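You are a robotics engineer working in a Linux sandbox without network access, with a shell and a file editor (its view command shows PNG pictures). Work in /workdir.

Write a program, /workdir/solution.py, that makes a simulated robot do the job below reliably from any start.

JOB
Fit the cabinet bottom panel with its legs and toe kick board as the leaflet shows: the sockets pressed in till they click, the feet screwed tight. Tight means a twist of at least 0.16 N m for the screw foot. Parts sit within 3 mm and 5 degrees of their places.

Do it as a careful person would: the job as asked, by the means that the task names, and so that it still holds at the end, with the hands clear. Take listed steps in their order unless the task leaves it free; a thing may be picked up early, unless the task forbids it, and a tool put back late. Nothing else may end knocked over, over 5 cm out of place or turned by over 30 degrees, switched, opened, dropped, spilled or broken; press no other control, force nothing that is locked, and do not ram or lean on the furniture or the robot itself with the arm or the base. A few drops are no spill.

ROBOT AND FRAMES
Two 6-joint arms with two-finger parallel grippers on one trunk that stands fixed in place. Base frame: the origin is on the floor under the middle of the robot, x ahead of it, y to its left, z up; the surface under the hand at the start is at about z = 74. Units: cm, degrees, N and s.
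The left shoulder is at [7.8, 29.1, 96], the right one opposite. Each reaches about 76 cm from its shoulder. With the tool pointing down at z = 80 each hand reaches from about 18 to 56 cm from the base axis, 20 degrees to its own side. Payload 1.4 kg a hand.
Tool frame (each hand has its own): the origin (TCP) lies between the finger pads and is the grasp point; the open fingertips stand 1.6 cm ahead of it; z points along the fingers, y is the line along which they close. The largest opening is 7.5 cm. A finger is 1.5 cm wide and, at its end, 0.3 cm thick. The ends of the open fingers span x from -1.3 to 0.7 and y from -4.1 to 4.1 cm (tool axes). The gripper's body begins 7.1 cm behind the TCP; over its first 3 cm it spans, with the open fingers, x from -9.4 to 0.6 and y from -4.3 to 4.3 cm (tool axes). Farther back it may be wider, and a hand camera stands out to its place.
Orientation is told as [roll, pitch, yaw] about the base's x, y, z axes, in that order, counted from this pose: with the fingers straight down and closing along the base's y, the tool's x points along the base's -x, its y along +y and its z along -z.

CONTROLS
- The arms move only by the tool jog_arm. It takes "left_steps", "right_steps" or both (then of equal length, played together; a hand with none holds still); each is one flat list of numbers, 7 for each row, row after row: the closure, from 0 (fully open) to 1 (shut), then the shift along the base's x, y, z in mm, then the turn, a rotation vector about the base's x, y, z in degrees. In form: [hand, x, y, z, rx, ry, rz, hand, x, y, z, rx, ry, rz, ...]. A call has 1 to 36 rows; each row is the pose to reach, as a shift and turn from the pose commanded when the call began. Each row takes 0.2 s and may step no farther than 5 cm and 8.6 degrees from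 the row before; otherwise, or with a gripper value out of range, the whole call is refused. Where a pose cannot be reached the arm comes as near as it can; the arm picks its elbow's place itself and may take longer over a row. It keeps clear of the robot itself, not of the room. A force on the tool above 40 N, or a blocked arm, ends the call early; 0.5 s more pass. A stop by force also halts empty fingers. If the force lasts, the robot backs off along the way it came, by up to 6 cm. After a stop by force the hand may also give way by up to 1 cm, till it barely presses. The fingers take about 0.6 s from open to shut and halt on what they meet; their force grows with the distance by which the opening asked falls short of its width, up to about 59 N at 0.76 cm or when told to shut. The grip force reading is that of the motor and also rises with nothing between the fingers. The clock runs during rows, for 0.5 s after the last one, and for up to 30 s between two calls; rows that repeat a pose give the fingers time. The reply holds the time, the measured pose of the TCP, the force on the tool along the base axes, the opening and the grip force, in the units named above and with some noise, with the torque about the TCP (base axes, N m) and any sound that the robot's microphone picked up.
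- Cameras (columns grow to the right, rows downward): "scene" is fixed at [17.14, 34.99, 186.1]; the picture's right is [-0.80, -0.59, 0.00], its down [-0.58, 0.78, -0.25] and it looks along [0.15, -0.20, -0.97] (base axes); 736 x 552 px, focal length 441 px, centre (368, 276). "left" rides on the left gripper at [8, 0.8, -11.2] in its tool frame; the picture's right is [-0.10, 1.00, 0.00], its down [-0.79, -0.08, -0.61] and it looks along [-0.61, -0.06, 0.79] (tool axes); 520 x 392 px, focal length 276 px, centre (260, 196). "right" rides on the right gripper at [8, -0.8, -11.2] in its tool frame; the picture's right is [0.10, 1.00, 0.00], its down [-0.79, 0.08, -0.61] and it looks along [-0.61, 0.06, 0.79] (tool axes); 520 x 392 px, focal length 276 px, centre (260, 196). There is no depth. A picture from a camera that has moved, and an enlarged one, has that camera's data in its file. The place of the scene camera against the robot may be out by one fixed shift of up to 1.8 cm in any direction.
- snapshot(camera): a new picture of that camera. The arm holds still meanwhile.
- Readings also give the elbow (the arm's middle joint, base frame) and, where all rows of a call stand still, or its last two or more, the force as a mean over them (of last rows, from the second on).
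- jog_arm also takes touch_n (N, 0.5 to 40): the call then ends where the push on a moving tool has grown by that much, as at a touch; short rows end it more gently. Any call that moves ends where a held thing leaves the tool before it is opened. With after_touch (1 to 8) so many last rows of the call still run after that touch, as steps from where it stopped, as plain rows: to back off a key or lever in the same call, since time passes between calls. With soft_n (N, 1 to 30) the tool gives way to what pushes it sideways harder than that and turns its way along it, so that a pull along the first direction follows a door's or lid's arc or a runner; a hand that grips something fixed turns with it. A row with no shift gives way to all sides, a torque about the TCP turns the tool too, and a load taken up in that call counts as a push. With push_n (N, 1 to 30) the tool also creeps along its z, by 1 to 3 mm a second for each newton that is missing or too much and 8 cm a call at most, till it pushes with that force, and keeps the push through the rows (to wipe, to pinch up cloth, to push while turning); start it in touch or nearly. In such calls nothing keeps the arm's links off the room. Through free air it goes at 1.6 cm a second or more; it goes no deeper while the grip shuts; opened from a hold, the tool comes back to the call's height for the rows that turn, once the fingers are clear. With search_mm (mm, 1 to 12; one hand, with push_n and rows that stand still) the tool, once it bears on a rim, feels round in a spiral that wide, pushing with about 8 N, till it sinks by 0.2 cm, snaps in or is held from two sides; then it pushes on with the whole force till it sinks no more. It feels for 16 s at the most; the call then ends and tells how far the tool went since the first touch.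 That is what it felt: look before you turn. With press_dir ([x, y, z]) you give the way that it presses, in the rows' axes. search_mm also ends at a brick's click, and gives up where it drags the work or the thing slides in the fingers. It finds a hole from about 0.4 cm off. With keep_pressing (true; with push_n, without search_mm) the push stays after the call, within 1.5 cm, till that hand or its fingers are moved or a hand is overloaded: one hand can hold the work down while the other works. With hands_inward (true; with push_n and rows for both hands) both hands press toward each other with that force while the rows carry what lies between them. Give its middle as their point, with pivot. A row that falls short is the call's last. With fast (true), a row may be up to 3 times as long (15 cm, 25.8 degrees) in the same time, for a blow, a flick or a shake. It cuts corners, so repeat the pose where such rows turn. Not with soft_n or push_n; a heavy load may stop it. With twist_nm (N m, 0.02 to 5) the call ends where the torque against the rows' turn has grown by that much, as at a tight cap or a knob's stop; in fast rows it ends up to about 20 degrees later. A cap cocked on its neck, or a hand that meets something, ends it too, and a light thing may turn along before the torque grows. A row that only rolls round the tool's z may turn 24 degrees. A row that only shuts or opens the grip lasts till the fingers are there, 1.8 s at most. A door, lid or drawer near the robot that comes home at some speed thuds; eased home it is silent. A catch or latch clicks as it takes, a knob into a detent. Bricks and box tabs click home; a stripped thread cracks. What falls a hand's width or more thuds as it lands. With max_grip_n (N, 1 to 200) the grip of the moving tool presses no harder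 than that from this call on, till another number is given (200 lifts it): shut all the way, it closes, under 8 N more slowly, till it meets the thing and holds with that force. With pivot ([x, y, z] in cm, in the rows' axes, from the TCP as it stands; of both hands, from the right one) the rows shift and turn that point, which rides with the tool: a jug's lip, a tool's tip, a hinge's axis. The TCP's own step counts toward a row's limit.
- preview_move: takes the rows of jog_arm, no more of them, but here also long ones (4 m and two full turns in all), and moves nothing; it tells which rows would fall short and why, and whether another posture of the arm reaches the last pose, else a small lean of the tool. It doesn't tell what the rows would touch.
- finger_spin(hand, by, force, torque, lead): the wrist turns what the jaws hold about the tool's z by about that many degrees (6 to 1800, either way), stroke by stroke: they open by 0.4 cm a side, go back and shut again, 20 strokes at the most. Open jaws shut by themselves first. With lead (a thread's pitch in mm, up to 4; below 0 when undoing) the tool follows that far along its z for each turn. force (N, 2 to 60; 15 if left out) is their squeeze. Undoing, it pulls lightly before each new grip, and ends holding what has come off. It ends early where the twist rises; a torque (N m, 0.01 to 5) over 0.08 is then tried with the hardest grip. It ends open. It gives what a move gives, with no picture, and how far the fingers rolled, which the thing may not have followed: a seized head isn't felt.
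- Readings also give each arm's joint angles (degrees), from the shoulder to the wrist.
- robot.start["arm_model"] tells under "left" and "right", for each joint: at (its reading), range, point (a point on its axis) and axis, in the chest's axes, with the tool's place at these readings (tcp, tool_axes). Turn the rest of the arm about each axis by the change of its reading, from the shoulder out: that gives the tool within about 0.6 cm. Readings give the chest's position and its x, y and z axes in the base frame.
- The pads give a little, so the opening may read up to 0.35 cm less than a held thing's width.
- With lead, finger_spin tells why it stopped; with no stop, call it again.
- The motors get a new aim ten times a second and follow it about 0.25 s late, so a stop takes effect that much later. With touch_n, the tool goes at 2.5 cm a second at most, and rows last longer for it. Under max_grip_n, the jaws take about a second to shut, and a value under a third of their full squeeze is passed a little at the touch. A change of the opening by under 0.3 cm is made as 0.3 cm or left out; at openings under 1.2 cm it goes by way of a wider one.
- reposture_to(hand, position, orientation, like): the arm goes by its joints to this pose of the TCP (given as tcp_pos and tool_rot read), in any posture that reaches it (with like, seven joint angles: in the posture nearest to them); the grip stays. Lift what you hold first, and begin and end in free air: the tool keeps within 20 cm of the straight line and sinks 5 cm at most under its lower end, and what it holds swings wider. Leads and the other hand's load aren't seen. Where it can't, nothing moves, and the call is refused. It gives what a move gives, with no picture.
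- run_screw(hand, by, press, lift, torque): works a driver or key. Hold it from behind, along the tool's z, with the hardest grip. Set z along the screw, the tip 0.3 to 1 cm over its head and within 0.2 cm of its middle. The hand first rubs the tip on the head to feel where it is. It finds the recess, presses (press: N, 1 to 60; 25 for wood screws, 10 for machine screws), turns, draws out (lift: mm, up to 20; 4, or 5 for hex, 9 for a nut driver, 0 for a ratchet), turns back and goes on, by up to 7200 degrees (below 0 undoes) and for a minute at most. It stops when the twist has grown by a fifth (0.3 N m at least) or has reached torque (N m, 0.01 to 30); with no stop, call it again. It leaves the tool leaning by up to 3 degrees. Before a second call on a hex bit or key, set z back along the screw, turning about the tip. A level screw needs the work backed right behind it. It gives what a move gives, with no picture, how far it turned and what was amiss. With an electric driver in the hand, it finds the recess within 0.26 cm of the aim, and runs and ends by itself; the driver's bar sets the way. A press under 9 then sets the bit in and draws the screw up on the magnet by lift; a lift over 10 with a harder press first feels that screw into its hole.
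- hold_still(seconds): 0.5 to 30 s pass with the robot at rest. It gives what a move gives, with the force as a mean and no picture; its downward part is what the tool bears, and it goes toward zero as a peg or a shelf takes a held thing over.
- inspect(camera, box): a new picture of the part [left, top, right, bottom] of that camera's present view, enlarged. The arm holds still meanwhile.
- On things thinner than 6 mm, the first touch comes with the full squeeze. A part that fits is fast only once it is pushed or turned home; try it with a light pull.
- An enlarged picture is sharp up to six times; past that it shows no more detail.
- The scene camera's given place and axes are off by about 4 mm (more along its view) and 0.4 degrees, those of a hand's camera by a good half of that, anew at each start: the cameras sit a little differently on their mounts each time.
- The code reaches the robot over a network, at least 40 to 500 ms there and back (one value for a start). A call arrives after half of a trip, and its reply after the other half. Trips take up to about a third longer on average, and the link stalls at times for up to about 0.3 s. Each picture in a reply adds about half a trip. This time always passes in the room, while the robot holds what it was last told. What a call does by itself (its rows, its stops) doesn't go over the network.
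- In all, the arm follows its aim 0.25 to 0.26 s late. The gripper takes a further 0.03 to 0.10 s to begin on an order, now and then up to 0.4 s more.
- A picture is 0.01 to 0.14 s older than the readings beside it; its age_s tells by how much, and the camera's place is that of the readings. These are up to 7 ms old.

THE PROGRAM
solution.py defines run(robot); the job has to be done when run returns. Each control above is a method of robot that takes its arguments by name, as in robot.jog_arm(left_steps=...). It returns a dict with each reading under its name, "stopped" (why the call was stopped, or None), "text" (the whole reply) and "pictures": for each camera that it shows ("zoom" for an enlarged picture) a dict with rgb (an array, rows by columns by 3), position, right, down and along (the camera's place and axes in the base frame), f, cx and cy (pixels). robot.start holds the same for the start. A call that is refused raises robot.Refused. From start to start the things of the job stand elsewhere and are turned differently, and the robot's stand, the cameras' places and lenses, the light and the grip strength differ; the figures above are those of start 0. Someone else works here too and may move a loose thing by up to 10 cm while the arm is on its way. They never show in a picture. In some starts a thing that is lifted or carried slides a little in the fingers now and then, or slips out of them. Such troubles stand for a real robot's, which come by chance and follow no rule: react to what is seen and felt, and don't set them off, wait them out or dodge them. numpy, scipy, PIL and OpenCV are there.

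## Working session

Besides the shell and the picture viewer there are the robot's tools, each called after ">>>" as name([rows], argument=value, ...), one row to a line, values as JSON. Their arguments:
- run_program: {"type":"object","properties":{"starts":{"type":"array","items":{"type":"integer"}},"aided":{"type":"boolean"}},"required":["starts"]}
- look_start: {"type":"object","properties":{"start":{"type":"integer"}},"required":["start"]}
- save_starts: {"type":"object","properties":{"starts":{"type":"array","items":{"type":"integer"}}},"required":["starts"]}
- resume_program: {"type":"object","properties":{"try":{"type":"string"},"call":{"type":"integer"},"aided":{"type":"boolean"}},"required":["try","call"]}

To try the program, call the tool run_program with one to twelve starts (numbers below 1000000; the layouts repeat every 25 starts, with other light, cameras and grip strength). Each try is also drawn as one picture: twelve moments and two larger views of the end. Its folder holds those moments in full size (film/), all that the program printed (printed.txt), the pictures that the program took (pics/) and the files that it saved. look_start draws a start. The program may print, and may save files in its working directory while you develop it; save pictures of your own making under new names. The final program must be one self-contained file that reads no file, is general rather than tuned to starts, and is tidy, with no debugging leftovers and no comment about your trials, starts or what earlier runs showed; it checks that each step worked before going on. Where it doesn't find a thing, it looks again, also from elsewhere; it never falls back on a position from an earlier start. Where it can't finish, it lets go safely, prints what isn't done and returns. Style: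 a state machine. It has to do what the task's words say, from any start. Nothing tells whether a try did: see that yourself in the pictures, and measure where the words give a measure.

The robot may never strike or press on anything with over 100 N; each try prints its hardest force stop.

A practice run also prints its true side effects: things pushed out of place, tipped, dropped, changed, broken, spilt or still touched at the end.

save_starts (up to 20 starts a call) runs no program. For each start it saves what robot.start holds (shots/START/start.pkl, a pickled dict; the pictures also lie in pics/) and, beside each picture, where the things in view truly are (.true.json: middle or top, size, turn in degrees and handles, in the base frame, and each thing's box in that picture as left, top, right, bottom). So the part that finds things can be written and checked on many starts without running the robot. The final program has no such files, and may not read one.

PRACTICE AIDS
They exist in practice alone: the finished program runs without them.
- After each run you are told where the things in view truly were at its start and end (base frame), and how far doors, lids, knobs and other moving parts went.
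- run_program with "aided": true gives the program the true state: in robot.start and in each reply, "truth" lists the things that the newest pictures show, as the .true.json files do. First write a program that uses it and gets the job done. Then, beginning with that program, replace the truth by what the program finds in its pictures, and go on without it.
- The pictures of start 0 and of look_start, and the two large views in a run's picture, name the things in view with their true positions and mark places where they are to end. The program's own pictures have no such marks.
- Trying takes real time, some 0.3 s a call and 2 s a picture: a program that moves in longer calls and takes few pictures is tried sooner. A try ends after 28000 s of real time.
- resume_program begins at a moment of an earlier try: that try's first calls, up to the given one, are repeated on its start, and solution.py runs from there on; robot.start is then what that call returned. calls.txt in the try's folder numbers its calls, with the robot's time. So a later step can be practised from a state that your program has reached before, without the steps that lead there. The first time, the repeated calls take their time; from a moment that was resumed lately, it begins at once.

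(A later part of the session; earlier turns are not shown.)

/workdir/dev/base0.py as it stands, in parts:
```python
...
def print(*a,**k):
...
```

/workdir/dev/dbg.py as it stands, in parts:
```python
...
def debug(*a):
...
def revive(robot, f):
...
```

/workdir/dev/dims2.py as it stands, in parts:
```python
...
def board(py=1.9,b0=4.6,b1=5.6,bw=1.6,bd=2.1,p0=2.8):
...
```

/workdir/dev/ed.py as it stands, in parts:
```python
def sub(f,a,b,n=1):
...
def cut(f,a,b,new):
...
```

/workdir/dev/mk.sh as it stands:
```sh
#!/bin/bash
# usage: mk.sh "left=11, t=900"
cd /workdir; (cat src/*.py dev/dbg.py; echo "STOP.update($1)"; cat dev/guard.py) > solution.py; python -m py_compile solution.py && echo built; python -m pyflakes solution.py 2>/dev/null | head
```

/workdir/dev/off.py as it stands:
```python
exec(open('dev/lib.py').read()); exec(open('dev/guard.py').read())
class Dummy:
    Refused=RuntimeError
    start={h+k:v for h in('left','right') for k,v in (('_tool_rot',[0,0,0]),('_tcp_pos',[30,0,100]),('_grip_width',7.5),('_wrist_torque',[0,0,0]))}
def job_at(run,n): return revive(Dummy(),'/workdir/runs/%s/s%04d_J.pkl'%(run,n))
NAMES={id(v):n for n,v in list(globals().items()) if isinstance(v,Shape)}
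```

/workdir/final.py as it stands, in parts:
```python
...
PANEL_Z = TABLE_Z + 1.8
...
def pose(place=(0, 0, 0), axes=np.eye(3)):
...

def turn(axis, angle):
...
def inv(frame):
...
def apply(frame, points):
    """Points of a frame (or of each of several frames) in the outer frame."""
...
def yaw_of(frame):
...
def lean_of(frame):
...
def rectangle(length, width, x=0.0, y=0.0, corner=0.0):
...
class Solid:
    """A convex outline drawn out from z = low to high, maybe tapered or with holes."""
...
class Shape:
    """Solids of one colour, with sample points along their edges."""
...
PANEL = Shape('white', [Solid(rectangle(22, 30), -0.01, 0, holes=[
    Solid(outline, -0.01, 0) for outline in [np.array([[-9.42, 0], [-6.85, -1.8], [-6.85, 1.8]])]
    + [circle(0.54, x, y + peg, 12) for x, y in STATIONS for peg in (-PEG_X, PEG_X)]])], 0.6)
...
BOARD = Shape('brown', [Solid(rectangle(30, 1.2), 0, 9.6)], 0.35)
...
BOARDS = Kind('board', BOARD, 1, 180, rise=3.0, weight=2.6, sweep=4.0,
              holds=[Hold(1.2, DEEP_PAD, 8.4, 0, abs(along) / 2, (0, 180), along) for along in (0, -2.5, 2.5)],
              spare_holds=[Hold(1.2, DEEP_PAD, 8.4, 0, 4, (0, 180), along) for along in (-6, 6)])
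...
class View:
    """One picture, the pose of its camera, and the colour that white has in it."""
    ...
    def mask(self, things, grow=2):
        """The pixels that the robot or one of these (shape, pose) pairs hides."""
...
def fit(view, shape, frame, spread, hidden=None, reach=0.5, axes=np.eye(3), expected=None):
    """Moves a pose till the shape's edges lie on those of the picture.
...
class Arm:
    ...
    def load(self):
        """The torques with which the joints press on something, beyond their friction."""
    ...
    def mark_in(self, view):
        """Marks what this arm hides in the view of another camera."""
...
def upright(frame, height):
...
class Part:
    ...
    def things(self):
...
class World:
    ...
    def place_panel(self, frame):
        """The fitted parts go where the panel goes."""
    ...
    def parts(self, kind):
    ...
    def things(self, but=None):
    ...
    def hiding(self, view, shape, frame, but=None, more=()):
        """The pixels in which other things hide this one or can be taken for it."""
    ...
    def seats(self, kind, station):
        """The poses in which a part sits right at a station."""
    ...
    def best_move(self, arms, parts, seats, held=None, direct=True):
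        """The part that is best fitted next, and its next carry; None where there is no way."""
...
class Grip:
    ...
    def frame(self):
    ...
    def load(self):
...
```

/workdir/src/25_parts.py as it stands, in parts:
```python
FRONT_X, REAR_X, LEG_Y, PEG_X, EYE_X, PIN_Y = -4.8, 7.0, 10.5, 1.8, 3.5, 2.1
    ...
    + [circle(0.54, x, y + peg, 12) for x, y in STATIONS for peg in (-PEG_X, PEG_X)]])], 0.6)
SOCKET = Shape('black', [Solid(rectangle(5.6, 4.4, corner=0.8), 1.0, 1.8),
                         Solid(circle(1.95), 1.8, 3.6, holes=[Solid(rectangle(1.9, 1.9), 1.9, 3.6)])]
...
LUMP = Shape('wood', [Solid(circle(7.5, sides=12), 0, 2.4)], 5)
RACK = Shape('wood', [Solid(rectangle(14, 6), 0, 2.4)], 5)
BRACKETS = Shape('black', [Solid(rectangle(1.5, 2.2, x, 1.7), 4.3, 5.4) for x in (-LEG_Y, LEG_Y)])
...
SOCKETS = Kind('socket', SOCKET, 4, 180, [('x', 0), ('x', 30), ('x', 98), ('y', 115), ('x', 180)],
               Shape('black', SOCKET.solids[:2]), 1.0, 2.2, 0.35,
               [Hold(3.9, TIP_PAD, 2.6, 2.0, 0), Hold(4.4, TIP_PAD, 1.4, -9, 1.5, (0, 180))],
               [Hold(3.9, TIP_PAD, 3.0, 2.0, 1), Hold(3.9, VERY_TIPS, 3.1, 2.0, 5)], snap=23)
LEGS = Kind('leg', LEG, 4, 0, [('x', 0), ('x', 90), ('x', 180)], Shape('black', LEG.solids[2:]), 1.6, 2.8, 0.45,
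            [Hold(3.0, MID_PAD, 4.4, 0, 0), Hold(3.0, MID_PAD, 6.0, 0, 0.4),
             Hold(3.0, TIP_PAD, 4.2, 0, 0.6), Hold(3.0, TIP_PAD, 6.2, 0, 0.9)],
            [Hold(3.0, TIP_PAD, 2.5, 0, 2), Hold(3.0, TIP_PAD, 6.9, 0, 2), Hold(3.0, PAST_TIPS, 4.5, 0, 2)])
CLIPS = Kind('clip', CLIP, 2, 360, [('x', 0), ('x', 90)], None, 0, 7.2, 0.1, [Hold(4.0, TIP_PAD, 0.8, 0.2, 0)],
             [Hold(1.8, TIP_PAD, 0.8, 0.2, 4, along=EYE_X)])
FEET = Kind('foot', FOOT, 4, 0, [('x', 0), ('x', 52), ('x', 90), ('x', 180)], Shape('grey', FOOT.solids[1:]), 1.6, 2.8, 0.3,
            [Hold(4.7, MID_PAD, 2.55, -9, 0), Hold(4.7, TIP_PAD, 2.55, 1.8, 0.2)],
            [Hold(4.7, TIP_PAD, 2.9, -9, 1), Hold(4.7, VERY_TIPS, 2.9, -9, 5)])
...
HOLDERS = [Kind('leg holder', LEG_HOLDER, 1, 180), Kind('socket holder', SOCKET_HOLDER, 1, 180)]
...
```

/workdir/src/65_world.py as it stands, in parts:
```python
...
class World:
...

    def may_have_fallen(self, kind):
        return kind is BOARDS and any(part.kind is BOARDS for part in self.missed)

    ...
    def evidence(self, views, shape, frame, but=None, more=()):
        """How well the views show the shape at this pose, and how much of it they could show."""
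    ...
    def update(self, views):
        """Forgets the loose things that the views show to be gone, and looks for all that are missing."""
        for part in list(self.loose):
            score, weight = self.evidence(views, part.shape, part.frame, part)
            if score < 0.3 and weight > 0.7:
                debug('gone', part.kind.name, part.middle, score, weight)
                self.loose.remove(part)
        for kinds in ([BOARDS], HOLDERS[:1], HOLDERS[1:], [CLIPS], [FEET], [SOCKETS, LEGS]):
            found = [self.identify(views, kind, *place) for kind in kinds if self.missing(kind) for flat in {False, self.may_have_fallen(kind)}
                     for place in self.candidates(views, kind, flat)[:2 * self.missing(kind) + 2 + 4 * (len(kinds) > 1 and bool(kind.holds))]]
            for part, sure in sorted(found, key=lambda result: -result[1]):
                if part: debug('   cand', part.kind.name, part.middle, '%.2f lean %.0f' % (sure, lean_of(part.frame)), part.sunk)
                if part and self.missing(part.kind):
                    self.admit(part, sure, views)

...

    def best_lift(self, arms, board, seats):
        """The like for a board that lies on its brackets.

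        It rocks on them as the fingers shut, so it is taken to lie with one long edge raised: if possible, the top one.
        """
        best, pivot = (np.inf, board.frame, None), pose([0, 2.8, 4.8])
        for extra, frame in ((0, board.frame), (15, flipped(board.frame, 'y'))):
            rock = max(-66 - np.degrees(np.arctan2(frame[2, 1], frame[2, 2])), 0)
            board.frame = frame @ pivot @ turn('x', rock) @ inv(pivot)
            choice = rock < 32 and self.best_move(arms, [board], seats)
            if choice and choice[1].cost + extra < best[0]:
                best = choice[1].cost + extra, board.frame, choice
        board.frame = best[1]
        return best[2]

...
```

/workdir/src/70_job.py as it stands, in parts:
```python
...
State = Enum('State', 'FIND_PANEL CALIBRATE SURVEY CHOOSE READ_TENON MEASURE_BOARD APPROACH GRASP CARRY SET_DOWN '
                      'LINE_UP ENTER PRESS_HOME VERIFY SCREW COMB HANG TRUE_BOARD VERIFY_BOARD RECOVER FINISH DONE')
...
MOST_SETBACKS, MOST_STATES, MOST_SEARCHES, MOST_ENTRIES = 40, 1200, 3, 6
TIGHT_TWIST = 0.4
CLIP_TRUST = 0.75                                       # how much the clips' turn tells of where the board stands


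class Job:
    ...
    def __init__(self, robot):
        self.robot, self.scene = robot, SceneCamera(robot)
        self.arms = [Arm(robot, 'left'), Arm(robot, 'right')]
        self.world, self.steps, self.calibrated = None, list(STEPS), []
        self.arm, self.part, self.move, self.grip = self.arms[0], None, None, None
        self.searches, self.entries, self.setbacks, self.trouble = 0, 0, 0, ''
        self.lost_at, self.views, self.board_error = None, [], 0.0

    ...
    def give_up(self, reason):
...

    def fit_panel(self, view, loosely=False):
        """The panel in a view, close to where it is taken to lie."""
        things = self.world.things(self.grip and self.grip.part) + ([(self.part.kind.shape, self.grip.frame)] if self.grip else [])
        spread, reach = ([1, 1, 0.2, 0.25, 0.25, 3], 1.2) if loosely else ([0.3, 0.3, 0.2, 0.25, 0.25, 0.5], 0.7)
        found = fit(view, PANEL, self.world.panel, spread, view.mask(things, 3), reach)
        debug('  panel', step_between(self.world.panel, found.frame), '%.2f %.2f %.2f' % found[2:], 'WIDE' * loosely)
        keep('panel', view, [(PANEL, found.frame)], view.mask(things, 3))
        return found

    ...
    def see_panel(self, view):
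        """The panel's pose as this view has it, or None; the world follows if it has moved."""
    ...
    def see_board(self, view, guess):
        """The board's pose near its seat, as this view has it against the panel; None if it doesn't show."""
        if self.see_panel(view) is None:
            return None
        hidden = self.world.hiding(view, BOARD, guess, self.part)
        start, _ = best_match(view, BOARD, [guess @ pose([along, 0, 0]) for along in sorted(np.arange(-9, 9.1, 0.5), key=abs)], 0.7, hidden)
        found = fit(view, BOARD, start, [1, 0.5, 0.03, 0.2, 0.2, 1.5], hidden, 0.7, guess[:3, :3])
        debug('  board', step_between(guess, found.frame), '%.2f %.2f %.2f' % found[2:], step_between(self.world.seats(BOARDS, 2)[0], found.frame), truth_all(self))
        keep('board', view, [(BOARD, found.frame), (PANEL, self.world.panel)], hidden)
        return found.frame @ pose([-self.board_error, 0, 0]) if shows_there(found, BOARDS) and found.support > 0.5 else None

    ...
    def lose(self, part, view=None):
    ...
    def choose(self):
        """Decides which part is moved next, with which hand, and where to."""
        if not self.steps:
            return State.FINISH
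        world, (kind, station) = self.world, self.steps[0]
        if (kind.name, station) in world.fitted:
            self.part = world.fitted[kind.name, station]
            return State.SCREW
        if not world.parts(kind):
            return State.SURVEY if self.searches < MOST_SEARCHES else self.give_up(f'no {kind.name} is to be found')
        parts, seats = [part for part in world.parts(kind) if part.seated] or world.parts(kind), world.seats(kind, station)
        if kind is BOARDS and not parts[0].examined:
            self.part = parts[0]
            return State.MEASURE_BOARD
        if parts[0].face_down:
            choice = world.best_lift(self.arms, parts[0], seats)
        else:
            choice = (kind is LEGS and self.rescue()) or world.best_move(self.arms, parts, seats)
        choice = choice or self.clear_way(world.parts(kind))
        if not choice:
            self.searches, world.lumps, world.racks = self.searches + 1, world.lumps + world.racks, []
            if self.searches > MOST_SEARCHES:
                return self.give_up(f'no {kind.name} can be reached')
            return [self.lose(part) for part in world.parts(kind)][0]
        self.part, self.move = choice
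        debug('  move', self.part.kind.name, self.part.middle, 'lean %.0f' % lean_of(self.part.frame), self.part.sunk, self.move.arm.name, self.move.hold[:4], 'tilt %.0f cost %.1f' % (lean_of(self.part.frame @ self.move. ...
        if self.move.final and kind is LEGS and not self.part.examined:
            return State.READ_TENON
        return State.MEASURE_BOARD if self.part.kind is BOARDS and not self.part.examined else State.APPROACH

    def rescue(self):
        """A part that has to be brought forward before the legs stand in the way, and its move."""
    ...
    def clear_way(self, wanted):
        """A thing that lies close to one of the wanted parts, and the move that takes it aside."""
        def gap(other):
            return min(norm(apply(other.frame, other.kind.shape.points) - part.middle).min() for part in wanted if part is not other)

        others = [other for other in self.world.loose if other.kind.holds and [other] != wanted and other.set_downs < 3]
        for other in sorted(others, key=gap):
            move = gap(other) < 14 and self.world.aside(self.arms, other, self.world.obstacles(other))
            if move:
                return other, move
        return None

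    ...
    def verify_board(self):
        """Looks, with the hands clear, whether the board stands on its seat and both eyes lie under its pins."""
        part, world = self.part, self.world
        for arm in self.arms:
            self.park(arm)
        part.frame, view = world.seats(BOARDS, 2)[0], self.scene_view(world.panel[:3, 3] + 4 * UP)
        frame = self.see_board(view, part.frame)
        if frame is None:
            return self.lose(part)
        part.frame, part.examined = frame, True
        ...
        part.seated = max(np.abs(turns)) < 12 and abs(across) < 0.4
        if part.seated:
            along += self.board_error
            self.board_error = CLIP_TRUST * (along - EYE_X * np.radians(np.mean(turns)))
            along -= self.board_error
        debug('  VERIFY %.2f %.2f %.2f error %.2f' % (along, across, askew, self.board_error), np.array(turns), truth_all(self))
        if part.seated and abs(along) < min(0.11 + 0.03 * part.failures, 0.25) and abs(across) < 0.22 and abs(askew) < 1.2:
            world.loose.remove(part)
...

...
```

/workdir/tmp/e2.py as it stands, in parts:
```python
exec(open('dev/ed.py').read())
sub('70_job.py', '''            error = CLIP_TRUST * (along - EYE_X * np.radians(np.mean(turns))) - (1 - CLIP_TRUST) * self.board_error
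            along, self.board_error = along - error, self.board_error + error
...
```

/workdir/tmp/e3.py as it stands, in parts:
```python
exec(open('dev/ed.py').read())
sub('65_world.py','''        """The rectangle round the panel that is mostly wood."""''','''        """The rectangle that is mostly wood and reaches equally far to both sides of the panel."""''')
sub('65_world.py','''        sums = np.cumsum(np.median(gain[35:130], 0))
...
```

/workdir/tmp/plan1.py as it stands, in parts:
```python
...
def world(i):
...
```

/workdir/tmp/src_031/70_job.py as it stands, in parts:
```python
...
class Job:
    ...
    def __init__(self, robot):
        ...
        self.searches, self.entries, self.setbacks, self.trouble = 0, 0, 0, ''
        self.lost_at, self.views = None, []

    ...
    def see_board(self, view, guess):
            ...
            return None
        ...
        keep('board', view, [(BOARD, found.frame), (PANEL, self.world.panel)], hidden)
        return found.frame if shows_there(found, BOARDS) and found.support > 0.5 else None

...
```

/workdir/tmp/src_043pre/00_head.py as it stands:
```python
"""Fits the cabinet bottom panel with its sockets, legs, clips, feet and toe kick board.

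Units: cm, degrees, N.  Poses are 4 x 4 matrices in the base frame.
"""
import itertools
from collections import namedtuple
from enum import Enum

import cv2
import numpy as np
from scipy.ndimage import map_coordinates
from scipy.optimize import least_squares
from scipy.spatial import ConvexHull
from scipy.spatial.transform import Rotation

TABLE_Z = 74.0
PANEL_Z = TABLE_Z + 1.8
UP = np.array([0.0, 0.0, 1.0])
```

```bash
cd /workdir; cat > tmp/b1.py <<'EOF'
exec(open('dev/off.py').read())
import re
TRUE = {305: 0.0, 307: 0.07, 317: -0.10, 319: -0.19, 320: -0.01, 321: -0.17, 322: 0.17, 323: -0.05, 324: -0.02, 302: 0.28, 304: -0.06}
cases = [('047_start%d' % s, t) for s, t in TRUE.items()]
for f in sorted(glob.glob('runs/031_*/out.txt')):
    l = [l for l in open(f) if 'VERIFY ' in l and 'TRUE B' in l]
    if l:
        m = re.search(r'TRUE B (\S+) (\S+)', l[-1]); cl = [float(x) for x in re.findall(r'c \S+ \S+ \S+ /(\S+)', l[-1])]
        cases.append((f.split('/')[1], np.mean([-float(m.group(2))] + ([3.5 * np.radians(np.mean(cl))] if cl else []))))
def final(run):
    J = sorted(glob.glob('runs/%s/s*_J.pkl' % run))[-1]; job = revive(Dummy(), J)
    pic = sorted(glob.glob('runs/%s/pics/*_zoom.png' % run), key=lambda f: int(f.split('/')[-1].split('_')[0]))[-1]
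    view = View(load(pic), job.scene.white, job.scene.correction)
    for arm in job.arms: arm.mark_in(view)
    return job, view
HOLES = PANEL.solids[0].holes
def slab(under):
    return Shape('white', [Solid(rectangle(22 - under, 30, under / 2), -1.8, 0, rectangle(22, 30), holes=HOLES)], 0.6)
def measure(job, view, shape, spread=(0.3, 0.3, 0.2, 0.25, 0.25, 0.5)):
    w = job.world; board = w.fitted.get(('board', 2)) or w.parts(BOARDS)[0]
    P = w.panel
    for _ in range(2):
        p = fit(view, shape, P, list(spread), view.mask(w.things(), 3), 0.7, expected=upright(P, PANEL_Z)); P = p.frame
    w.place_panel(P); seat = w.seats(BOARDS, 2)[0]
    hidden = w.hiding(view, BOARD, seat, board)
    b = fit(view, BOARD, seat, [1, 0.5, 0.03, 0.2, 0.2, 1.5], hidden, 0.7, seat[:3, :3])
    seat2 = P @ inv(w.panel) @ seat
    b2 = fit(view, BOARD, seat2, [1, 0.5, 0.03, 0.2, 0.2, 1.5], hidden, 0.7, seat[:3, :3])
    return (inv(seat) @ b.frame)[0, 3], (inv(seat2) @ b2.frame)[0, 3], P[2, 3] - PANEL_Z, p.support, (inv(seat2) @ b2.frame)[1, 3]
if __name__ == '__main__':
    E = []
    for run, t in cases:
        rows = []
        for shape in (PANEL, slab(0), slab(3)):
            job, view = final(run); rows.append(np.array(measure(job, view, shape)) - [t, t, 0, 0, 0])
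        E.append(rows); print(run, '%.2f' % t, apply(inv(job.world.panel), view.eye).round(), *rows)
    print(np.sqrt(np.mean(np.square(E), 0)))
EOF
python tmp/b1.py
```

```text
047_start305 0.00 [ -50. -130.  119.] [-0.03 -0.09  0.    0.99 -0.11] [ 0.   -0.09 -0.03  0.46 -0.13] [-0.02 -0.09 -0.01  0.67 -0.12]
047_start307 0.07 [-34. -11. 145.] [-0.04 -0.04  0.04  1.   -0.09] [-0.04 -0.04  0.01  1.   -0.13] [-0.04 -0.04  0.01  1.   -0.13]
047_start317 -0.10 [-39.  40. 139.] [0.1  0.06 0.12 1.   0.04] [ 0.07  0.08 -0.02  0.96 -0.03] [ 0.07  0.08 -0.01  0.95 -0.03]
047_start319 -0.19 [-58. 127. 114.] [ 0.2   0.14 -0.08  0.99  0.12] [ 0.1   0.16 -0.18  0.43  0.12] [ 0.15  0.18 -0.13  0.61  0.17]
047_start320 -0.01 [-24. -12. 116.] [-0.03 -0.01  0.01  0.92 -0.01] [-0.04 -0.03 -0.03  1.   -0.05] [-0.04 -0.03 -0.03  1.   -0.05]
047_start321 -0.17 [-64. -98. 144.] [-0.07 -0.    0.09  0.99 -0.08] [-0.07 -0.    0.08  0.45 -0.08] [-0.06 -0.    0.08  0.69 -0.08]
047_start322 0.17 [-38. -35. 141.] [-0.31 -0.25  0.26  0.84 -0.02] [-0.04 -0.01  0.12  1.   -0.05] [-0.04 -0.01  0.12  0.99 -0.05]
047_start323 -0.05 [-35. -19. 146.] [-0.06 -0.06  0.12  1.   -0.05] [-0.04 -0.06 -0.02  1.   -0.09] [-0.04 -0.06 -0.02  1.   -0.09]
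047_start324 -0.02 [-35.   0. 145.] [ 0.01  0.01  0.02  0.96 -0.06] [ 0.01  0.02 -0.01  1.   -0.11] [ 0.01  0.02 -0.01  1.   -0.11]
047_start302 0.28 [-22. -28. 114.] [-0.33 -0.27  0.66  0.94  0.  ] [-0.05 -0.04  0.1   0.99 -0.08] [-0.05 -0.04  0.11  0.97 -0.08]
047_start304 -0.06 [-40.  17. 150.] [0.04 0.04 0.1  1.   0.1 ] [ 0.04  0.06 -0.04  0.79  0.03] [ 0.04  0.06 -0.04  1.    0.03]
031_start103 0.08 [-35.   7. 145.] [-0.04 -0.04  0.03  1.   -0.08] [-0.04 -0.04 -0.01  1.   -0.13] [-0.04 -0.04 -0.01  1.   -0.13]
031_start105 -0.13 [-25.  16. 110.] [ 0.1   0.09  0.06  1.   -0.04] [ 0.09  0.1  -0.07  1.   -0.12] [ 0.09  0.1  -0.07  1.   -0.12]
031_start107 0.18 [-16. -86.  65.] [-0.29 -0.09  0.24  0.98 -0.07] [ 0.06 -0.14 -0.05  0.56 -0.18] [-0.07 -0.12  0.06  0.59 -0.14]
031_start109 -0.10 [-23.   3. 113.] [-0.   -0.01  0.04  1.    0.03] [-0.   -0.    0.01  1.   -0.01] [-0.   -0.    0.01  1.   -0.01]
031_start110 0.16 [-21. -31. 112.] [-0.15 -0.1   0.09  0.96 -0.01] [-0.15 -0.13 -0.01  0.95 -0.06] [-0.15 -0.13 -0.    0.95 -0.05]
031_start111 -0.07 [-47.  16. 138.] [-0.05 -0.04 -0.01  1.   -0.02] [-0.05 -0.04 -0.06  0.69 -0.03] [-0.05 -0.04 -0.06  1.   -0.03]
031_start115 0.18 [-22. -16. 112.] [-0.01  0.01  0.06  0.99  0.05] [-0.01 -0.01 -0.09  1.   -0.02] [-0.01 -0.01 -0.09  1.   -0.02]
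031_start116 -0.08 [-25.   7. 110.] [-0.04 -0.03  0.06  1.   -0.03] [-0.03 -0.03  0.02  1.   -0.07] [-0.03 -0.03  0.02  1.   -0.07]
031_start118 -0.19 [-35. -14. 144.] [0.12 0.12 0.08 1.   0.  ] [ 0.11  0.11  0.03  1.   -0.04] [ 0.11  0.11  0.03  1.   -0.04]
[[0.14 0.1  0.18 0.98 0.06]
 [0.06 0.07 0.07 0.89 0.09]
 [0.07 0.08 0.06 0.93 0.09]]
```

```bash
cd /workdir; cp -r src tmp/src_047; python - <<'EOF'
exec(open('dev/ed.py').read())
sub('25_parts.py' if 'RACK =' in open('src/25_parts.py').read() else '20_shapes.py', "RACK = Shape('wood', [Solid(rectangle(14, 6), 0, 2.4)], 5)",
    "RACK = Shape('wood', [Solid(rectangle(14, 6), 0, 0.6)]\n             + [Solid(rectangle(2.2, 2.3, x, y), 0, 2.4) for x in (-5.9, 5.9) for y in (-1.85, 1.85)], 5)")
EOF
cat > tmp/b2.py <<'EOF'
exec(open('dev/off.py').read())
import copy
def show(c): 
    if not c: return None
    p,m=c; return (m.arm.name, m.hold[:5], m.hold.play, 'tilt %.0f cost %.1f'%(lean_of(p.frame @ m.grip @ turn('x', 180)), m.cost), m.target[:3,3])
for n in (200,216,231,245):
    job=job_at('047_start312',n); w=job.world; legs=w.parts(LEGS); seats=w.seats(LEGS,3)
    print(n, legs[0].middle, legs[0].frame[:3,2], 'rack', w.racks[0][1][:3,3], 'board', w.parts(BOARDS)[0].middle, yaw_of(w.parts(BOARDS)[0].frame))
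    t=time.time(); print('  racks', show(w.best_move(job.arms,legs,seats)), time.time()-t)
    r=w.racks; w.racks=[]; print('  none ', show(w.best_move(job.arms,legs,seats))); w.racks=r
    if n==200:
        a=copy.copy(w); a.loose=[o for o in w.loose if o in legs or not o.kind.holds]; print('  alone', show(a.best_move(job.arms,legs,seats)))
        a.racks=[(RACK,pose([43.63,-22.16,74]))]; print('  alone, measured', show(a.best_move(job.arms,legs,seats)))
        a.racks=[]; print('  alone, no rack', show(a.best_move(job.arms,legs,seats)))
EOF
python tmp/b2.py
```

```text
200 [ 43.33 -16.51  75.48] [-0.95 -0.3  -0.  ] rack [ 43.57 -22.39  74.  ] board [ 43.59 -22.37  79.07] 0.03216457012499224
  racks None 15.106098890304565
  none  None
  alone ('right', (3.0, (-0.15, 0.9), 6.2, 0, 2.3), 0.8, 'tilt 42 cost 13.2', array([ 62.67, -18.18,  74.  ]))
  alone, measured ('right', (3.0, (-0.15, 0.9), 6.2, 0, 2.3), 0.8, 'tilt 38 cost 13.2', array([ 62.67, -18.18,  74.  ]))
  alone, no rack ('right', (3.0, (-0.15, 0.9), 6.2, 0, 2.3), 0.8, 'tilt 38 cost 9.2', array([ 37.65, -20.48,  74.  ]))
216 [ 43.33 -16.51  75.48] [-0.95 -0.3  -0.  ] rack [ 43.57 -22.39  74.  ] board [ 32.63 -22.94  78.8 ] -60.00000000000002
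  racks ('right', (3.0, (-0.15, 0.9), 6.9, 0, 3.4000000000000004), 0.8, 'tilt 15 cost 13.7', array([ 60.94, -21.95,  75.5 ])) 20.868886709213257
  none  ('right', (3.0, (-0.15, 0.9), 6.2, 0, 2.3), 0.8, 'tilt 8 cost 10.9', array([ 44.02, -16.91,  75.5 ]))
231 [ 43.33 -16.51  75.48] [-0.95 -0.3  -0.  ] rack [ 43.57 -22.39  74.  ] board [ 32.63 -22.94  78.8 ] -60.00000000000002
  racks ('right', (3.0, (-0.15, 0.9), 6.9, 0, 3.4000000000000004), 0.8, 'tilt 15 cost 13.7', array([ 60.94, -21.95,  75.5 ])) 20.579798221588135
  none  ('right', (3.0, (-0.15, 0.9), 6.2, 0, 2.3), 0.8, 'tilt 8 cost 10.9', array([ 44.02, -16.91,  75.5 ]))
245 [ 43.33 -16.51  75.48] [-0.95 -0.3  -0.  ] rack [ 43.57 -22.39  74.  ] board [ 32.63 -22.94  78.8 ] -60.00000000000002
  racks ('right', (3.0, (-0.15, 0.9), 6.9, 0, 3.4000000000000004), 0.8, 'tilt 15 cost 13.7', array([ 60.94, -21.95,  75.5 ])) 21.815905332565308
  none  ('right', (3.0, (-0.15, 0.9), 6.2, 0, 2.3), 0.8, 'tilt 8 cost 10.9', array([ 44.02, -16.91,  75.5 ]))
```

```bash
cd /workdir; grep -l "^PANEL = " src/*; python - <<'EOF'
exec(open('dev/ed.py').read())
sub('00_head.py', "import itertools\n", "import copy\nimport itertools\n")
sub('25_parts.py', "SOCKET = Shape('black', [Solid(rectangle(5.6", "THICK_PANEL = Shape('white', [Solid(rectangle(22, 30), -1.8, 0, holes=PANEL.solids[0].holes)], 0.6)\nSOCKET = Shape('black', [Solid(rectangle(5.6")
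# world
sub('65_world.py', """        for part in list(self.loose):
            score, weight = self.evidence(views, part.shape, part.frame, part)
            if score < 0.3 and weight > 0.7:
                debug('gone', part.kind.name, part.middle, score, weight)
                self.loose.remove(part)
        for kinds in ([BOARDS], HOLDERS[:1], HOLDERS[1:], [CLIPS], [FEET], [SOCKETS, LEGS]):
""", """        for kinds in ([BOARDS], HOLDERS[:1], HOLDERS[1:], [CLIPS], [FEET], [SOCKETS, LEGS]):
            for part in [part for kind in kinds for part in self.parts(kind)]:
                score, weight = self.evidence(views, part.shape, part.frame, part)
                if score < 0.3 and weight > 0.7:
                    debug('gone', part.kind.name, part.middle, score, weight)
                    self.loose.remove(part)
""")
sub('65_world.py', '''    def best_lift(self, arms, board, seats):
        """The like for a board that lies on its brackets.

        It rocks on them as the fingers shut, so it is taken to lie with one long edge raised: if possible, the top one.
        """
        best, pivot = (np.inf, board.frame, None), pose([0, 2.8, 4.8])
''', '''    def best_lift(self, arms, board):
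        """The like for a fallen board.

        One that lies on its brackets rocks on them as the fingers shut, so it is taken to lie with a long edge raised:
        if possible, the top one.
        """
        seats = self.seats(BOARDS, 2)
        if not board.face_down:
            return self.best_move(arms, [board], seats)
        best, pivot = (np.inf, board.frame, None), pose([0, 2.8, 4.8])
''')
sub('65_world.py', '''    def may_have_fallen(self, kind):''', '''    def alone(self, part):
        """This world without any other loose part."""
        world = copy.copy(self)
        world.loose = [other for other in self.loose if other is part or not other.kind.holds]
        return world

    def may_have_fallen(self, kind):''')
# job
cut('70_job.py', "        if not world.parts(kind):\n            return State.SURVEY", "        self.part, self.move = choice\n        debug('  move'", '''        parts, seats = [part for part in world.parts(kind) if part.seated] or world.parts(kind), world.seats(kind, station)
        fallen = [part for part in world.loose if part.fallen]
        if not parts and not (fallen and self.searches):
            return State.SURVEY if self.searches < MOST_SEARCHES else self.give_up(f'no {kind.name} is to be found')
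        choice = None
        if kind is not BOARDS or (parts[0].examined and not fallen):
            choice = (kind is LEGS and self.rescue()) or world.best_move(self.arms, parts, seats)
        if not choice and (fallen or kind is BOARDS):
            self.part = world.parts(BOARDS)[0]
            if not self.part.examined:
                return State.MEASURE_BOARD
            choice = fallen and world.best_lift(self.arms, self.part)
        wanted = world.parts(kind) or fallen
        if not choice and (fallen or not world.racks or any(world.alone(part).best_move(self.arms, [part], seats) for part in wanted)):
            choice = self.clear_way(wanted)
        if not choice:
            self.searches, world.lumps, world.racks = self.searches + 1, world.lumps + world.racks, []
            if self.searches > MOST_SEARCHES:
                return self.give_up(f'no {kind.name} can be reached')
            return [self.lose(part) for part in wanted][0]
''')
sub('70_job.py', '"""Decides which part is moved next, with which hand, and where to."""', '"""Decides which part is moved next, with which hand, and where to; a fallen board may cover the one that is due."""')
sub('70_job.py', "for other in sorted(others, key=gap):", "for other in sorted(others, key=lambda other: gap(other) + 3 * other.set_downs):")
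sub('70_job.py', "CLIP_TRUST = 0.75                                       # how much the clips' turn tells of where the board stands\n", "")
sub('70_job.py', "self.lost_at, self.views, self.board_error = None, [], 0.0", "self.lost_at, self.views = None, []")
sub('70_job.py', "def fit_panel(self, view, loosely=False):", "def fit_panel(self, view, loosely=False, shape=PANEL):")
sub('70_job.py', "found = fit(view, PANEL, self.world.panel, spread, view.mask(things, 3), reach)", "found = fit(view, shape, self.world.panel, spread, view.mask(things, 3), reach)")
sub('70_job.py', '''        """The board's pose near its seat, as this view has it against the panel; None if it doesn't show."""
        if self.see_panel(view) is None:
            return None
''', '''        """The board's pose near its seat, as the scene camera has it against the panel; None if it doesn't show.

        From so high up the panel's white ends merge with its face, so they are fitted too.
        """
        if self.see_panel(view) is None:
            return None
        panel = self.fit_panel(view, shape=THICK_PANEL)
        if panel.support > 0.3 and panel.cover > 0.07:
            self.world.place_panel(panel.frame)
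''')
sub('70_job.py', "return found.frame @ pose([-self.board_error, 0, 0]) if shows_there", "return found.frame if shows_there")
sub('70_job.py', """        if part.seated:
            along += self.board_error
            self.board_error = CLIP_TRUST * (along - EYE_X * np.radians(np.mean(turns)))
            along -= self.board_error
        debug('  VERIFY %.2f %.2f %.2f error %.2f' % (along, across, askew, self.board_error),""", """        debug('  VERIFY %.2f %.2f %.2f' % (along, across, askew),""")
EOF
sed -n '/def choose(self)/,/def rescue/p' src/70_job.py | cut -c1-150; grep -n "board_error\|best_lift" src/*.py dev/guard.py dev/dbg.py dev/mock.py
```

```text
src/25_parts.py
    def choose(self):
        """Decides which part is moved next, with which hand, and where to; a fallen board may cover the one that is due."""
        if not self.steps:
            return State.FINISH
        world, (kind, station) = self.world, self.steps[0]
        if (kind.name, station) in world.fitted:
            self.part = world.fitted[kind.name, station]
            return State.SCREW
        parts, seats = [part for part in world.parts(kind) if part.seated] or world.parts(kind), world.seats(kind, station)
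        fallen = [part for part in world.loose if part.fallen]
        if not parts and not (fallen and self.searches):
            return State.SURVEY if self.searches < MOST_SEARCHES else self.give_up(f'no {kind.name} is to be found')
        choice = None
        if kind is not BOARDS or (parts[0].examined and not fallen):
            choice = (kind is LEGS and self.rescue()) or world.best_move(self.arms, parts, seats)
        if not choice and (fallen or kind is BOARDS):
            self.part = world.parts(BOARDS)[0]
            if not self.part.examined:
                return State.MEASURE_BOARD
            choice = fallen and world.best_lift(self.arms, self.part)
        wanted = world.parts(kind) or fallen
        if not choice and (fallen or not world.racks or any(world.alone(part).best_move(self.arms, [part], seats) for part in wanted)):
            choice = self.clear_way(wanted)
        if not choice:
            self.searches, world.lumps, world.racks = self.searches + 1, world.lumps + world.racks, []
            if self.searches > MOST_SEARCHES:
                return self.give_up(f'no {kind.name} can be reached')
            return [self.lose(part) for part in wanted][0]
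        self.part, self.move = choice
        debug('  move', self.part.kind.name, self.part.middle, 'lean %.0f' % lean_of(self.part.frame), self.part.sunk, self.move.arm.name, self.move.h
        if self.move.final and kind is LEGS and not self.part.examined:
            return State.READ_TENON
        return State.MEASURE_BOARD if self.part.kind is BOARDS and not self.part.examined else State.APPROACH

    def rescue(self):
src/65_world.py:318:    def best_lift(self, arms, board):
src/70_job.py:300:            choice = fallen and world.best_lift(self.arms, self.part)
```

```bash
cd /workdir; cat > tmp/b3.py <<'EOF'
exec(open('dev/off.py').read())
def fix(job): job.world.racks=[(RACK,T) for _,T in job.world.racks]; return job
job=job_at('047_start312',302); job.searches=1
t=time.time(); print(job.choose(), job.part.kind.name); job.part.examined=True; print(job.choose(), time.time()-t)
job=job_at('047_start312',302); old=job_at('047_start312',259); job.world.loose+=old.world.parts(LEGS); job.world.parts(BOARDS)[0].examined=True
t=time.time(); print(job.choose(), time.time()-t)
job=job_at('047_start312',200); t=time.time(); print(job.choose(), time.time()-t)
EOF
python tmp/b3.py 2>&1 | cut -c1-200; cat dev/mock.py | head -60
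```

```text
State.MEASURE_BOARD board
  move board [ 43.64 -14.03  77.25] lean 81 False right (1.6, (-0.15, 0.9), 4.85, -9) tilt 55 cost 12.2 False [40.46 -5.43 75.8 ]
State.APPROACH 1.021986722946167
  move board [ 43.64 -14.03  77.25] lean 81 False right (1.6, (-0.15, 0.9), 4.85, -9) tilt 55 cost 12.2 False [40.46 -5.43 75.8 ]
State.APPROACH 17.697721004486084
  move board [ 43.59 -22.37  79.07] lean 0 False right (1.2, (-1.0, -1.0), 8.4, 0) tilt 15 cost 0.2 False [ 32.63 -22.94  74.  ]
State.MEASURE_BOARD 31.474176168441772
# kinematic mock: mock.py STASH SEED FAILRATE
exec(open('dev/lib.py').read())
rng=np.random.default_rng(int(sys.argv[2])); RATE=float(sys.argv[3]); LOG=[]
def bad(k=1): return rng.random()<RATE*k
def debug(*a): LOG.append(' '.join(map(str,a)))
class Mock:
    class Refused(Exception): pass
    def __init__(s):
        s.T={n:linkage(sd,joints_for(sd,pose([8,55*sd,100],tool_axes(85*sd))))[0] for n,sd in(('left',1),('right',-1))}; s.w={'left':7.5,'right':7.5}; s.start=s.reply(); s.snap=False; s.tw=0.1
    def reply(s,**k):
        d=dict(stopped=None,text='',**k)
        for n,T in s.T.items():
            d[n+'_tcp_pos']=T[:3,3]; d[n+'_tool_rot']=Rotation.from_matrix(T[:3,:3]@FINGERS_DOWN).as_euler('xyz',degrees=True); d[n+'_grip_width']=s.w[n]; d[n+'_wrist_torque']=[0,0,getattr(s,'tw',0)]
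        return d
    def jog_arm(s,**k):
        n='left' if 'left_steps' in k else 'right'; R=np.array(k[n+'_steps']).reshape(-1,7); assert len(R)<=36
        lim=3 if k.get('fast') else 1; prev=np.zeros(7)
        for r in R:
            assert norm(r[1:4]-prev[1:4])<=50*lim and norm(rotvec(rot(r[4:])@rot(prev[4:]).T))<=8.6*lim,(r,prev); prev=r
        s.T[n]=nudged(s.T[n],np.r_[R[-1,1:4]/10,R[-1,4:]]); w=7.5*(1-R[-1,0])
        if R[-1,0]==1: w=(0 if bad(.1) else s.w[n] if s.w[n]<.1 else (FEET.holds[0] if J.part in J.world.fitted.values() else J.move.hold).width-.1)
        s.w[n]=w; d=s.reply(heard='snap' if s.snap else None); s.snap=False
        if bad(.05): d['stopped']='mock stop'
        elif bad(.05): d['text']='hand out of reach'
        if k.get('twist_nm') and rng.random()<.3: d['stopped']='twist'; s.tw=.5
        elif R[-1,0]<1: s.tw=.1
        return d
    def reposture_to(s,hand,position,orientation,like):
        s.T[hand]=pose(position,Rotation.from_euler('xyz',orientation,degrees=True).as_matrix()@FINGERS_DOWN); return s.reply()
    def pic(s,camera):
        C=pose([17,35,186],np.array([[-.8,-.59,0],[-.58,.78,-.25],[.15,-.2,-.97]]).T) if camera=='scene' else s.T[camera]@camera_in_tool(1 if camera=='left' else -1)
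        h,w,f=(552,736,441) if camera=='scene' else (392,520,276)
        return dict(rgb=np.full((h,w,3),128,'uint8'),position=C[:3,3],right=C[:3,0],down=C[:3,1],along=C[:3,2],f=f,cx=w/2,cy=h/2)
    def snapshot(s,camera): return s.reply(pictures={camera:s.pic(camera)})
    def inspect(s,camera,box): return s.reply(pictures={'zoom':s.pic(camera)})
M=Mock()
def fit(view,shape,frame,spread,hidden=None,reach=.5,axes=None,expected=None):
    if bad(.5): return Fit(frame,np.eye(6),.1,1,.1)
    return Fit(nudged(frame,rng.normal(size=6)*np.minimum(spread,1)*(.03+bad()*.5)),100*np.eye(6),.9,1,.9)
def match(view,shape,frame,reach,hidden): return (.1 if bad(.5) else .9),np.zeros(2)
def best_match(view,shape,frames,reach,hidden): return frames[0 if len(frames)>30 else len(frames)//2],(.1 if bad(.5) else .9)
_aim=Arm.aim_for
def aim_for(self,tool,force,point):
    if force[2]<-20 and not bad(2): M.snap=True
    return _aim(self,shifted(tool,UP*.6*(force[2]<-1.9 and bad())),force*0,point)
_press=Grip.press
def press(self,height,force,rows=4,place=None):
    if force>=3 and force==self.entry.force and not bad(3): height=min(height,self.entry.inside-.15)
    return _press(self,height,force,rows,place)
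Grip.press=press
_push=Grip.push
def push(self,places,forces,point=None):
    _push(self,places,forces,point)
    if len(places)==12 and not bad(3): _push(self,[[places[0][0],0,.6]],[np.zeros(3)])
Grip.push=push
_facing=World.facing
World.facing=lambda s,v,b:(b.frame,0 if bad(3) else 1)
Arm.aim_for=aim_for; Arm.order_for=lambda s,a:a
LOST=[]; _lose=Job.lose
def lose(self,part,view=None):
```

```bash
cd /workdir; for p in "305 100 200" "322 170 200" "302 105 120" "317 570 600"; do set -- $p; echo "--- $1"; awk -v a=$2 -v b=$3 -F'[][ ]' '$2>=a && $2<=b' runs/047_start$1/out.txt | grep "move \|seen\|grasp\|SETBACK\|ENTRY\|lifted" | tr -s ' ' | cut -c1-150; done
```

```text
--- 305
[108 207] ENTRY socket 3 1.01 OUT False
[117 225] ENTRY socket 4 0.92 OUT False
[126 245] ENTRY socket 5 0.98 OUT False
[132 251] SETBACK the socket does not go in 
[141 265] move socket [49.14 -7.3 77.55] lean 0 False right (3.9, (-0.15, 0.9), 2.6, 2.0) tilt 23 cost 1.4 True [ 59.1 -20.33 74.8 ]
[143 269] seen [-0.47 -0.09 -0.24 -0.21 0.2 -0.51] 0.98 1.00 0.89 
[145 272] grasp [-0.11 0.12 0.3 -0. 0.1 0.17] 3.81 [ 0.01 0.11 0.24 -0.1 -0.17 -0.13]
[146 273] lifted [-0.13 -0.09 -0.06 -0.05 0.02 -0.16] F 0.0
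[153 287] ENTRY socket 0 0.50 IN False
[159 294] move socket [40.74 24.66 75.65] lean 0 False left (3.9, (-0.15, 0.9), 2.6, 2.0) tilt 15 cost 0.3 True [47.09 0.7 74.8 ]
[163 303] seen [ 0.23 -0.41 0.01 -0.17 -0.05 0.3 ] 0.96 1.00 0.94 
[165 306] grasp [-0.03 -0.1 -0.02 0.15 -0.24 0.09] 3.81 [ 0.02 -0.17 0.01 0.13 -0.33 0.01]
[166 307] lifted [-0.15 -0.01 -0.21 0.01 0.27 0.18] F -0.5
[173 320] ENTRY socket 0 0.49 IN False
[179 328] move socket [70.05 0.42 75.6 ] lean 0 False left (3.9, (-0.15, 0.9), 2.6, 2.0) tilt 49 cost 7.7 False [ 48.8 -12.21 75.7 ]
[181 332] seen [ 0.33 0.32 -0.06 0.19 -0.11 -0.14] 0.83 1.00 0.71 
[183 336] grasp [-0.12 -0.16 0.15 -0.22 0.01 -0.11] 3.81 [-0.02 -0.27 0.26 -0.5 -0.43 -0.1 ]
[184 338] lifted [-0.14 -0.1 -0.06 0.13 0.29 -0.09] F 0.0
[193 349] move socket [ 48.8 -12.21 77.55] lean 0 False right (3.9, (-0.15, 0.9), 2.6, 2.0) tilt 15 cost 0.2 True [ 47.02 -20.22 74.8 ]
[196 358] seen [-0.11 0.38 -0.23 -0.18 0.28 -0.31] 0.92 1.00 0.83 
[198 361] grasp [-0.01 -0.12 0.1 0.06 -0.07 0.08] 4.26 [ 0.03 -0.08 0.03 0.05 -0.06 0.18]
[198 361] SETBACK the fingers missed the socket 
--- 322
[175 322] ENTRY leg 0 0.73 IN False
[180 328] move leg [ 46.73 -22.45 75.52] lean 90 False right (3.0, (-0.15, 0.9), 4.2, 0) tilt 0 cost 10.0 False [ 47.93 -28.46 75.5 ]
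[183 340] seen [ 0.16 -0.14 -0.35 -10.9 -0.32 -3.43] 0.73 0.83 0.79 
[184 342] grasp [ 0.15 0.02 0.92 0.08 -0.36 0.3 ] 4.79 [ 0.15 0.02 0.92 0.08 -0.36 0.3 ]
[184 342] SETBACK the fingers missed the leg 
[187 346] move leg [ 46.66 -22.52 75.89] lean 79 False right (3.0, (-0.5, 0.1), 4.4, 0) tilt 3 cost 7.4 False [ 47.7 -28.39 75.17]
[190 355] seen [ 0.09 0.05 -0.06 -0.43 0.21 0.99] 0.77 1.00 0.85 
[191 357] grasp [ 0.1 0.14 1.83 0.14 -0.38 -0.38] 4.79 [ 0.1 0.14 1.83 0.14 -0.38 -0.38]
[191 357] SETBACK the fingers missed the leg 
[194 362] move leg [ 46.82 -22.47 75.85] lean 79 False right (3.0, (-0.15, 0.9), 4.2, 0) tilt 18 cost 9.9 False [ 37.77 -28.33 75.15]
[197 372] seen [-0.09 -0.05 0.33 2.77 0.59 3.15] 0.61 1.00 0.78 
[199 375] grasp [ 0.16 -0.05 0.18 -0.08 -0.29 0.11] 2.84 [ 0.35 -0.02 0.25 -0.03 -0.57 0.04]
[200 376] lifted [-0.04 -0.11 -0.06 0.04 0.22 -0.07] F -0.1
--- 302
[105 224] ENTRY socket 0 0.29 IN False
[111 233] move socket [59.91 48.98 75.46] lean 0 False left (3.9, (-0.15, 0.9), 2.6, 2.0) tilt 22 cost 1.8 True [45.35 -1.6 74.8 ]
[113 237] seen [ 0.12 0.09 0.19 0.17 -0.02 0.32] 0.90 1.00 0.86 
[115 242] grasp [ 0.16 0.05 0.23 -0.08 -0.25 -0.12] 4.27 [ 0.14 0.02 -0.04 0.28 -0.44 0.23]
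[115 242] SETBACK the fingers missed the socket 
--- 317
[571 1386] seen [ 0.27 -0.07 -0. 0.64 -0.73 1. ] 0.56 1.00 0.88 
[573 1391] grasp [-0.02 0.09 -0.13 0.26 0.04 -0.07] 4.64 [-0.1 0.06 -0.25 0.15 -0.05 -0.02]
[574 1392] lifted [ 0.02 0.09 -0.1 0.09 0.26 0.11] F -0.2
[583 1410] move foot [33.54 34.4 75.7 ] lean 52 False left (4.7, (-0.15, 0.9), 2.55, 1.8) tilt 15 cost 2.4 True [34.97 1.42 82.8 ]
[585 1413] seen [ 0.48 -0.12 0.33 0.67 -5.07 -4.42] 0.65 1.00 0.90 
[587 1419] grasp [ 0.06 0. 0.07 -0.04 -0.13 -0.06] 4.64 [-0.01 -0.02 -0.02 -0.05 0. -0.03]
[588 1421] lifted [ 0.01 -0.07 -0.15 -0.14 0.51 -0.06] F -3.0
[588 1421] SETBACK the foot does not come free 
```

```bash
cd /workdir; sed -n 60,90p dev/mock.py; sed -i 's/World.facing=lambda s,v,b:/World.facing=lambda s,v,b,f:/' dev/mock.py; cat >> dev/mock.py <<'EOF'
for l in LOG:
    if 'Traceback' in l: print(l[-900:])
EOF
(timeout 500 python dev/mock.py runs/047_start312/s0049_J.pkl 1 0.1 2>&1 | tail -12 | cut -c1-200) & (timeout 500 python dev/mock.py runs/047_start322/s0049_J.pkl 2 0.2 2>&1 | tail -12 | cut -c1-200); wait
```

```text
def lose(self,part,view=None):
    if part in self.world.loose: LOST.append(part)
    return _lose(self,part,view)
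Job.lose=lose
def update(self,views):
    while LOST and not bad():
        p=LOST.pop(); self.loose.append(Part(p.kind,HOME[p.kind.name].pop(0) if p.frame[2,3]>77 and HOME[p.kind.name] else p.frame))
World.update=update
J=revive(M,sys.argv[1]); J.scene.look()
HOME={k.name:[p.frame for p in J.world.parts(k)] for k in ALL_KINDS.values()}
for a in J.arms: M.T[a.name]=linkage(a.side,a.aim)[0]; a.take(M.reply())
import traceback,collections
try: J.run(State.CHOOSE)
except Exception: print('\n'.join(LOG[-8:])); traceback.print_exc()
print(dict(collections.Counter(l.split()[1] for l in LOG if l.startswith('=='))),J.setbacks)
open('tmp/mock%s.log'%sys.argv[2],'w').write('\n'.join(LOG))
Traceback (most recent call last):
  File "/workdir/dev/mock.py", line 68, in <module>
    J=revive(M,sys.argv[1]); J.scene.look()
  File "<string>", line 104, in revive
FileNotFoundError: [Errno 2] No such file or directory: 'runs/047_start322/s0049_J.pkl'
All parts are fitted.
{'CHOOSE': 33, 'APPROACH': 21, 'GRASP': 20, 'CARRY': 20, 'LINE_UP': 17, 'ENTER': 17, 'PRESS_HOME': 14, 'VERIFY': 14, 'SET_DOWN': 3, 'READ_TENON': 4, 'RECOVER': 4, 'MEASURE_BOARD': 2, 'SURVEY': 3, 'SCR
```

```bash
cd /workdir; cp -r src tmp/src_048; sh dev/mk.sh "t=2700" 2>/dev/null
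```

```text
built
```

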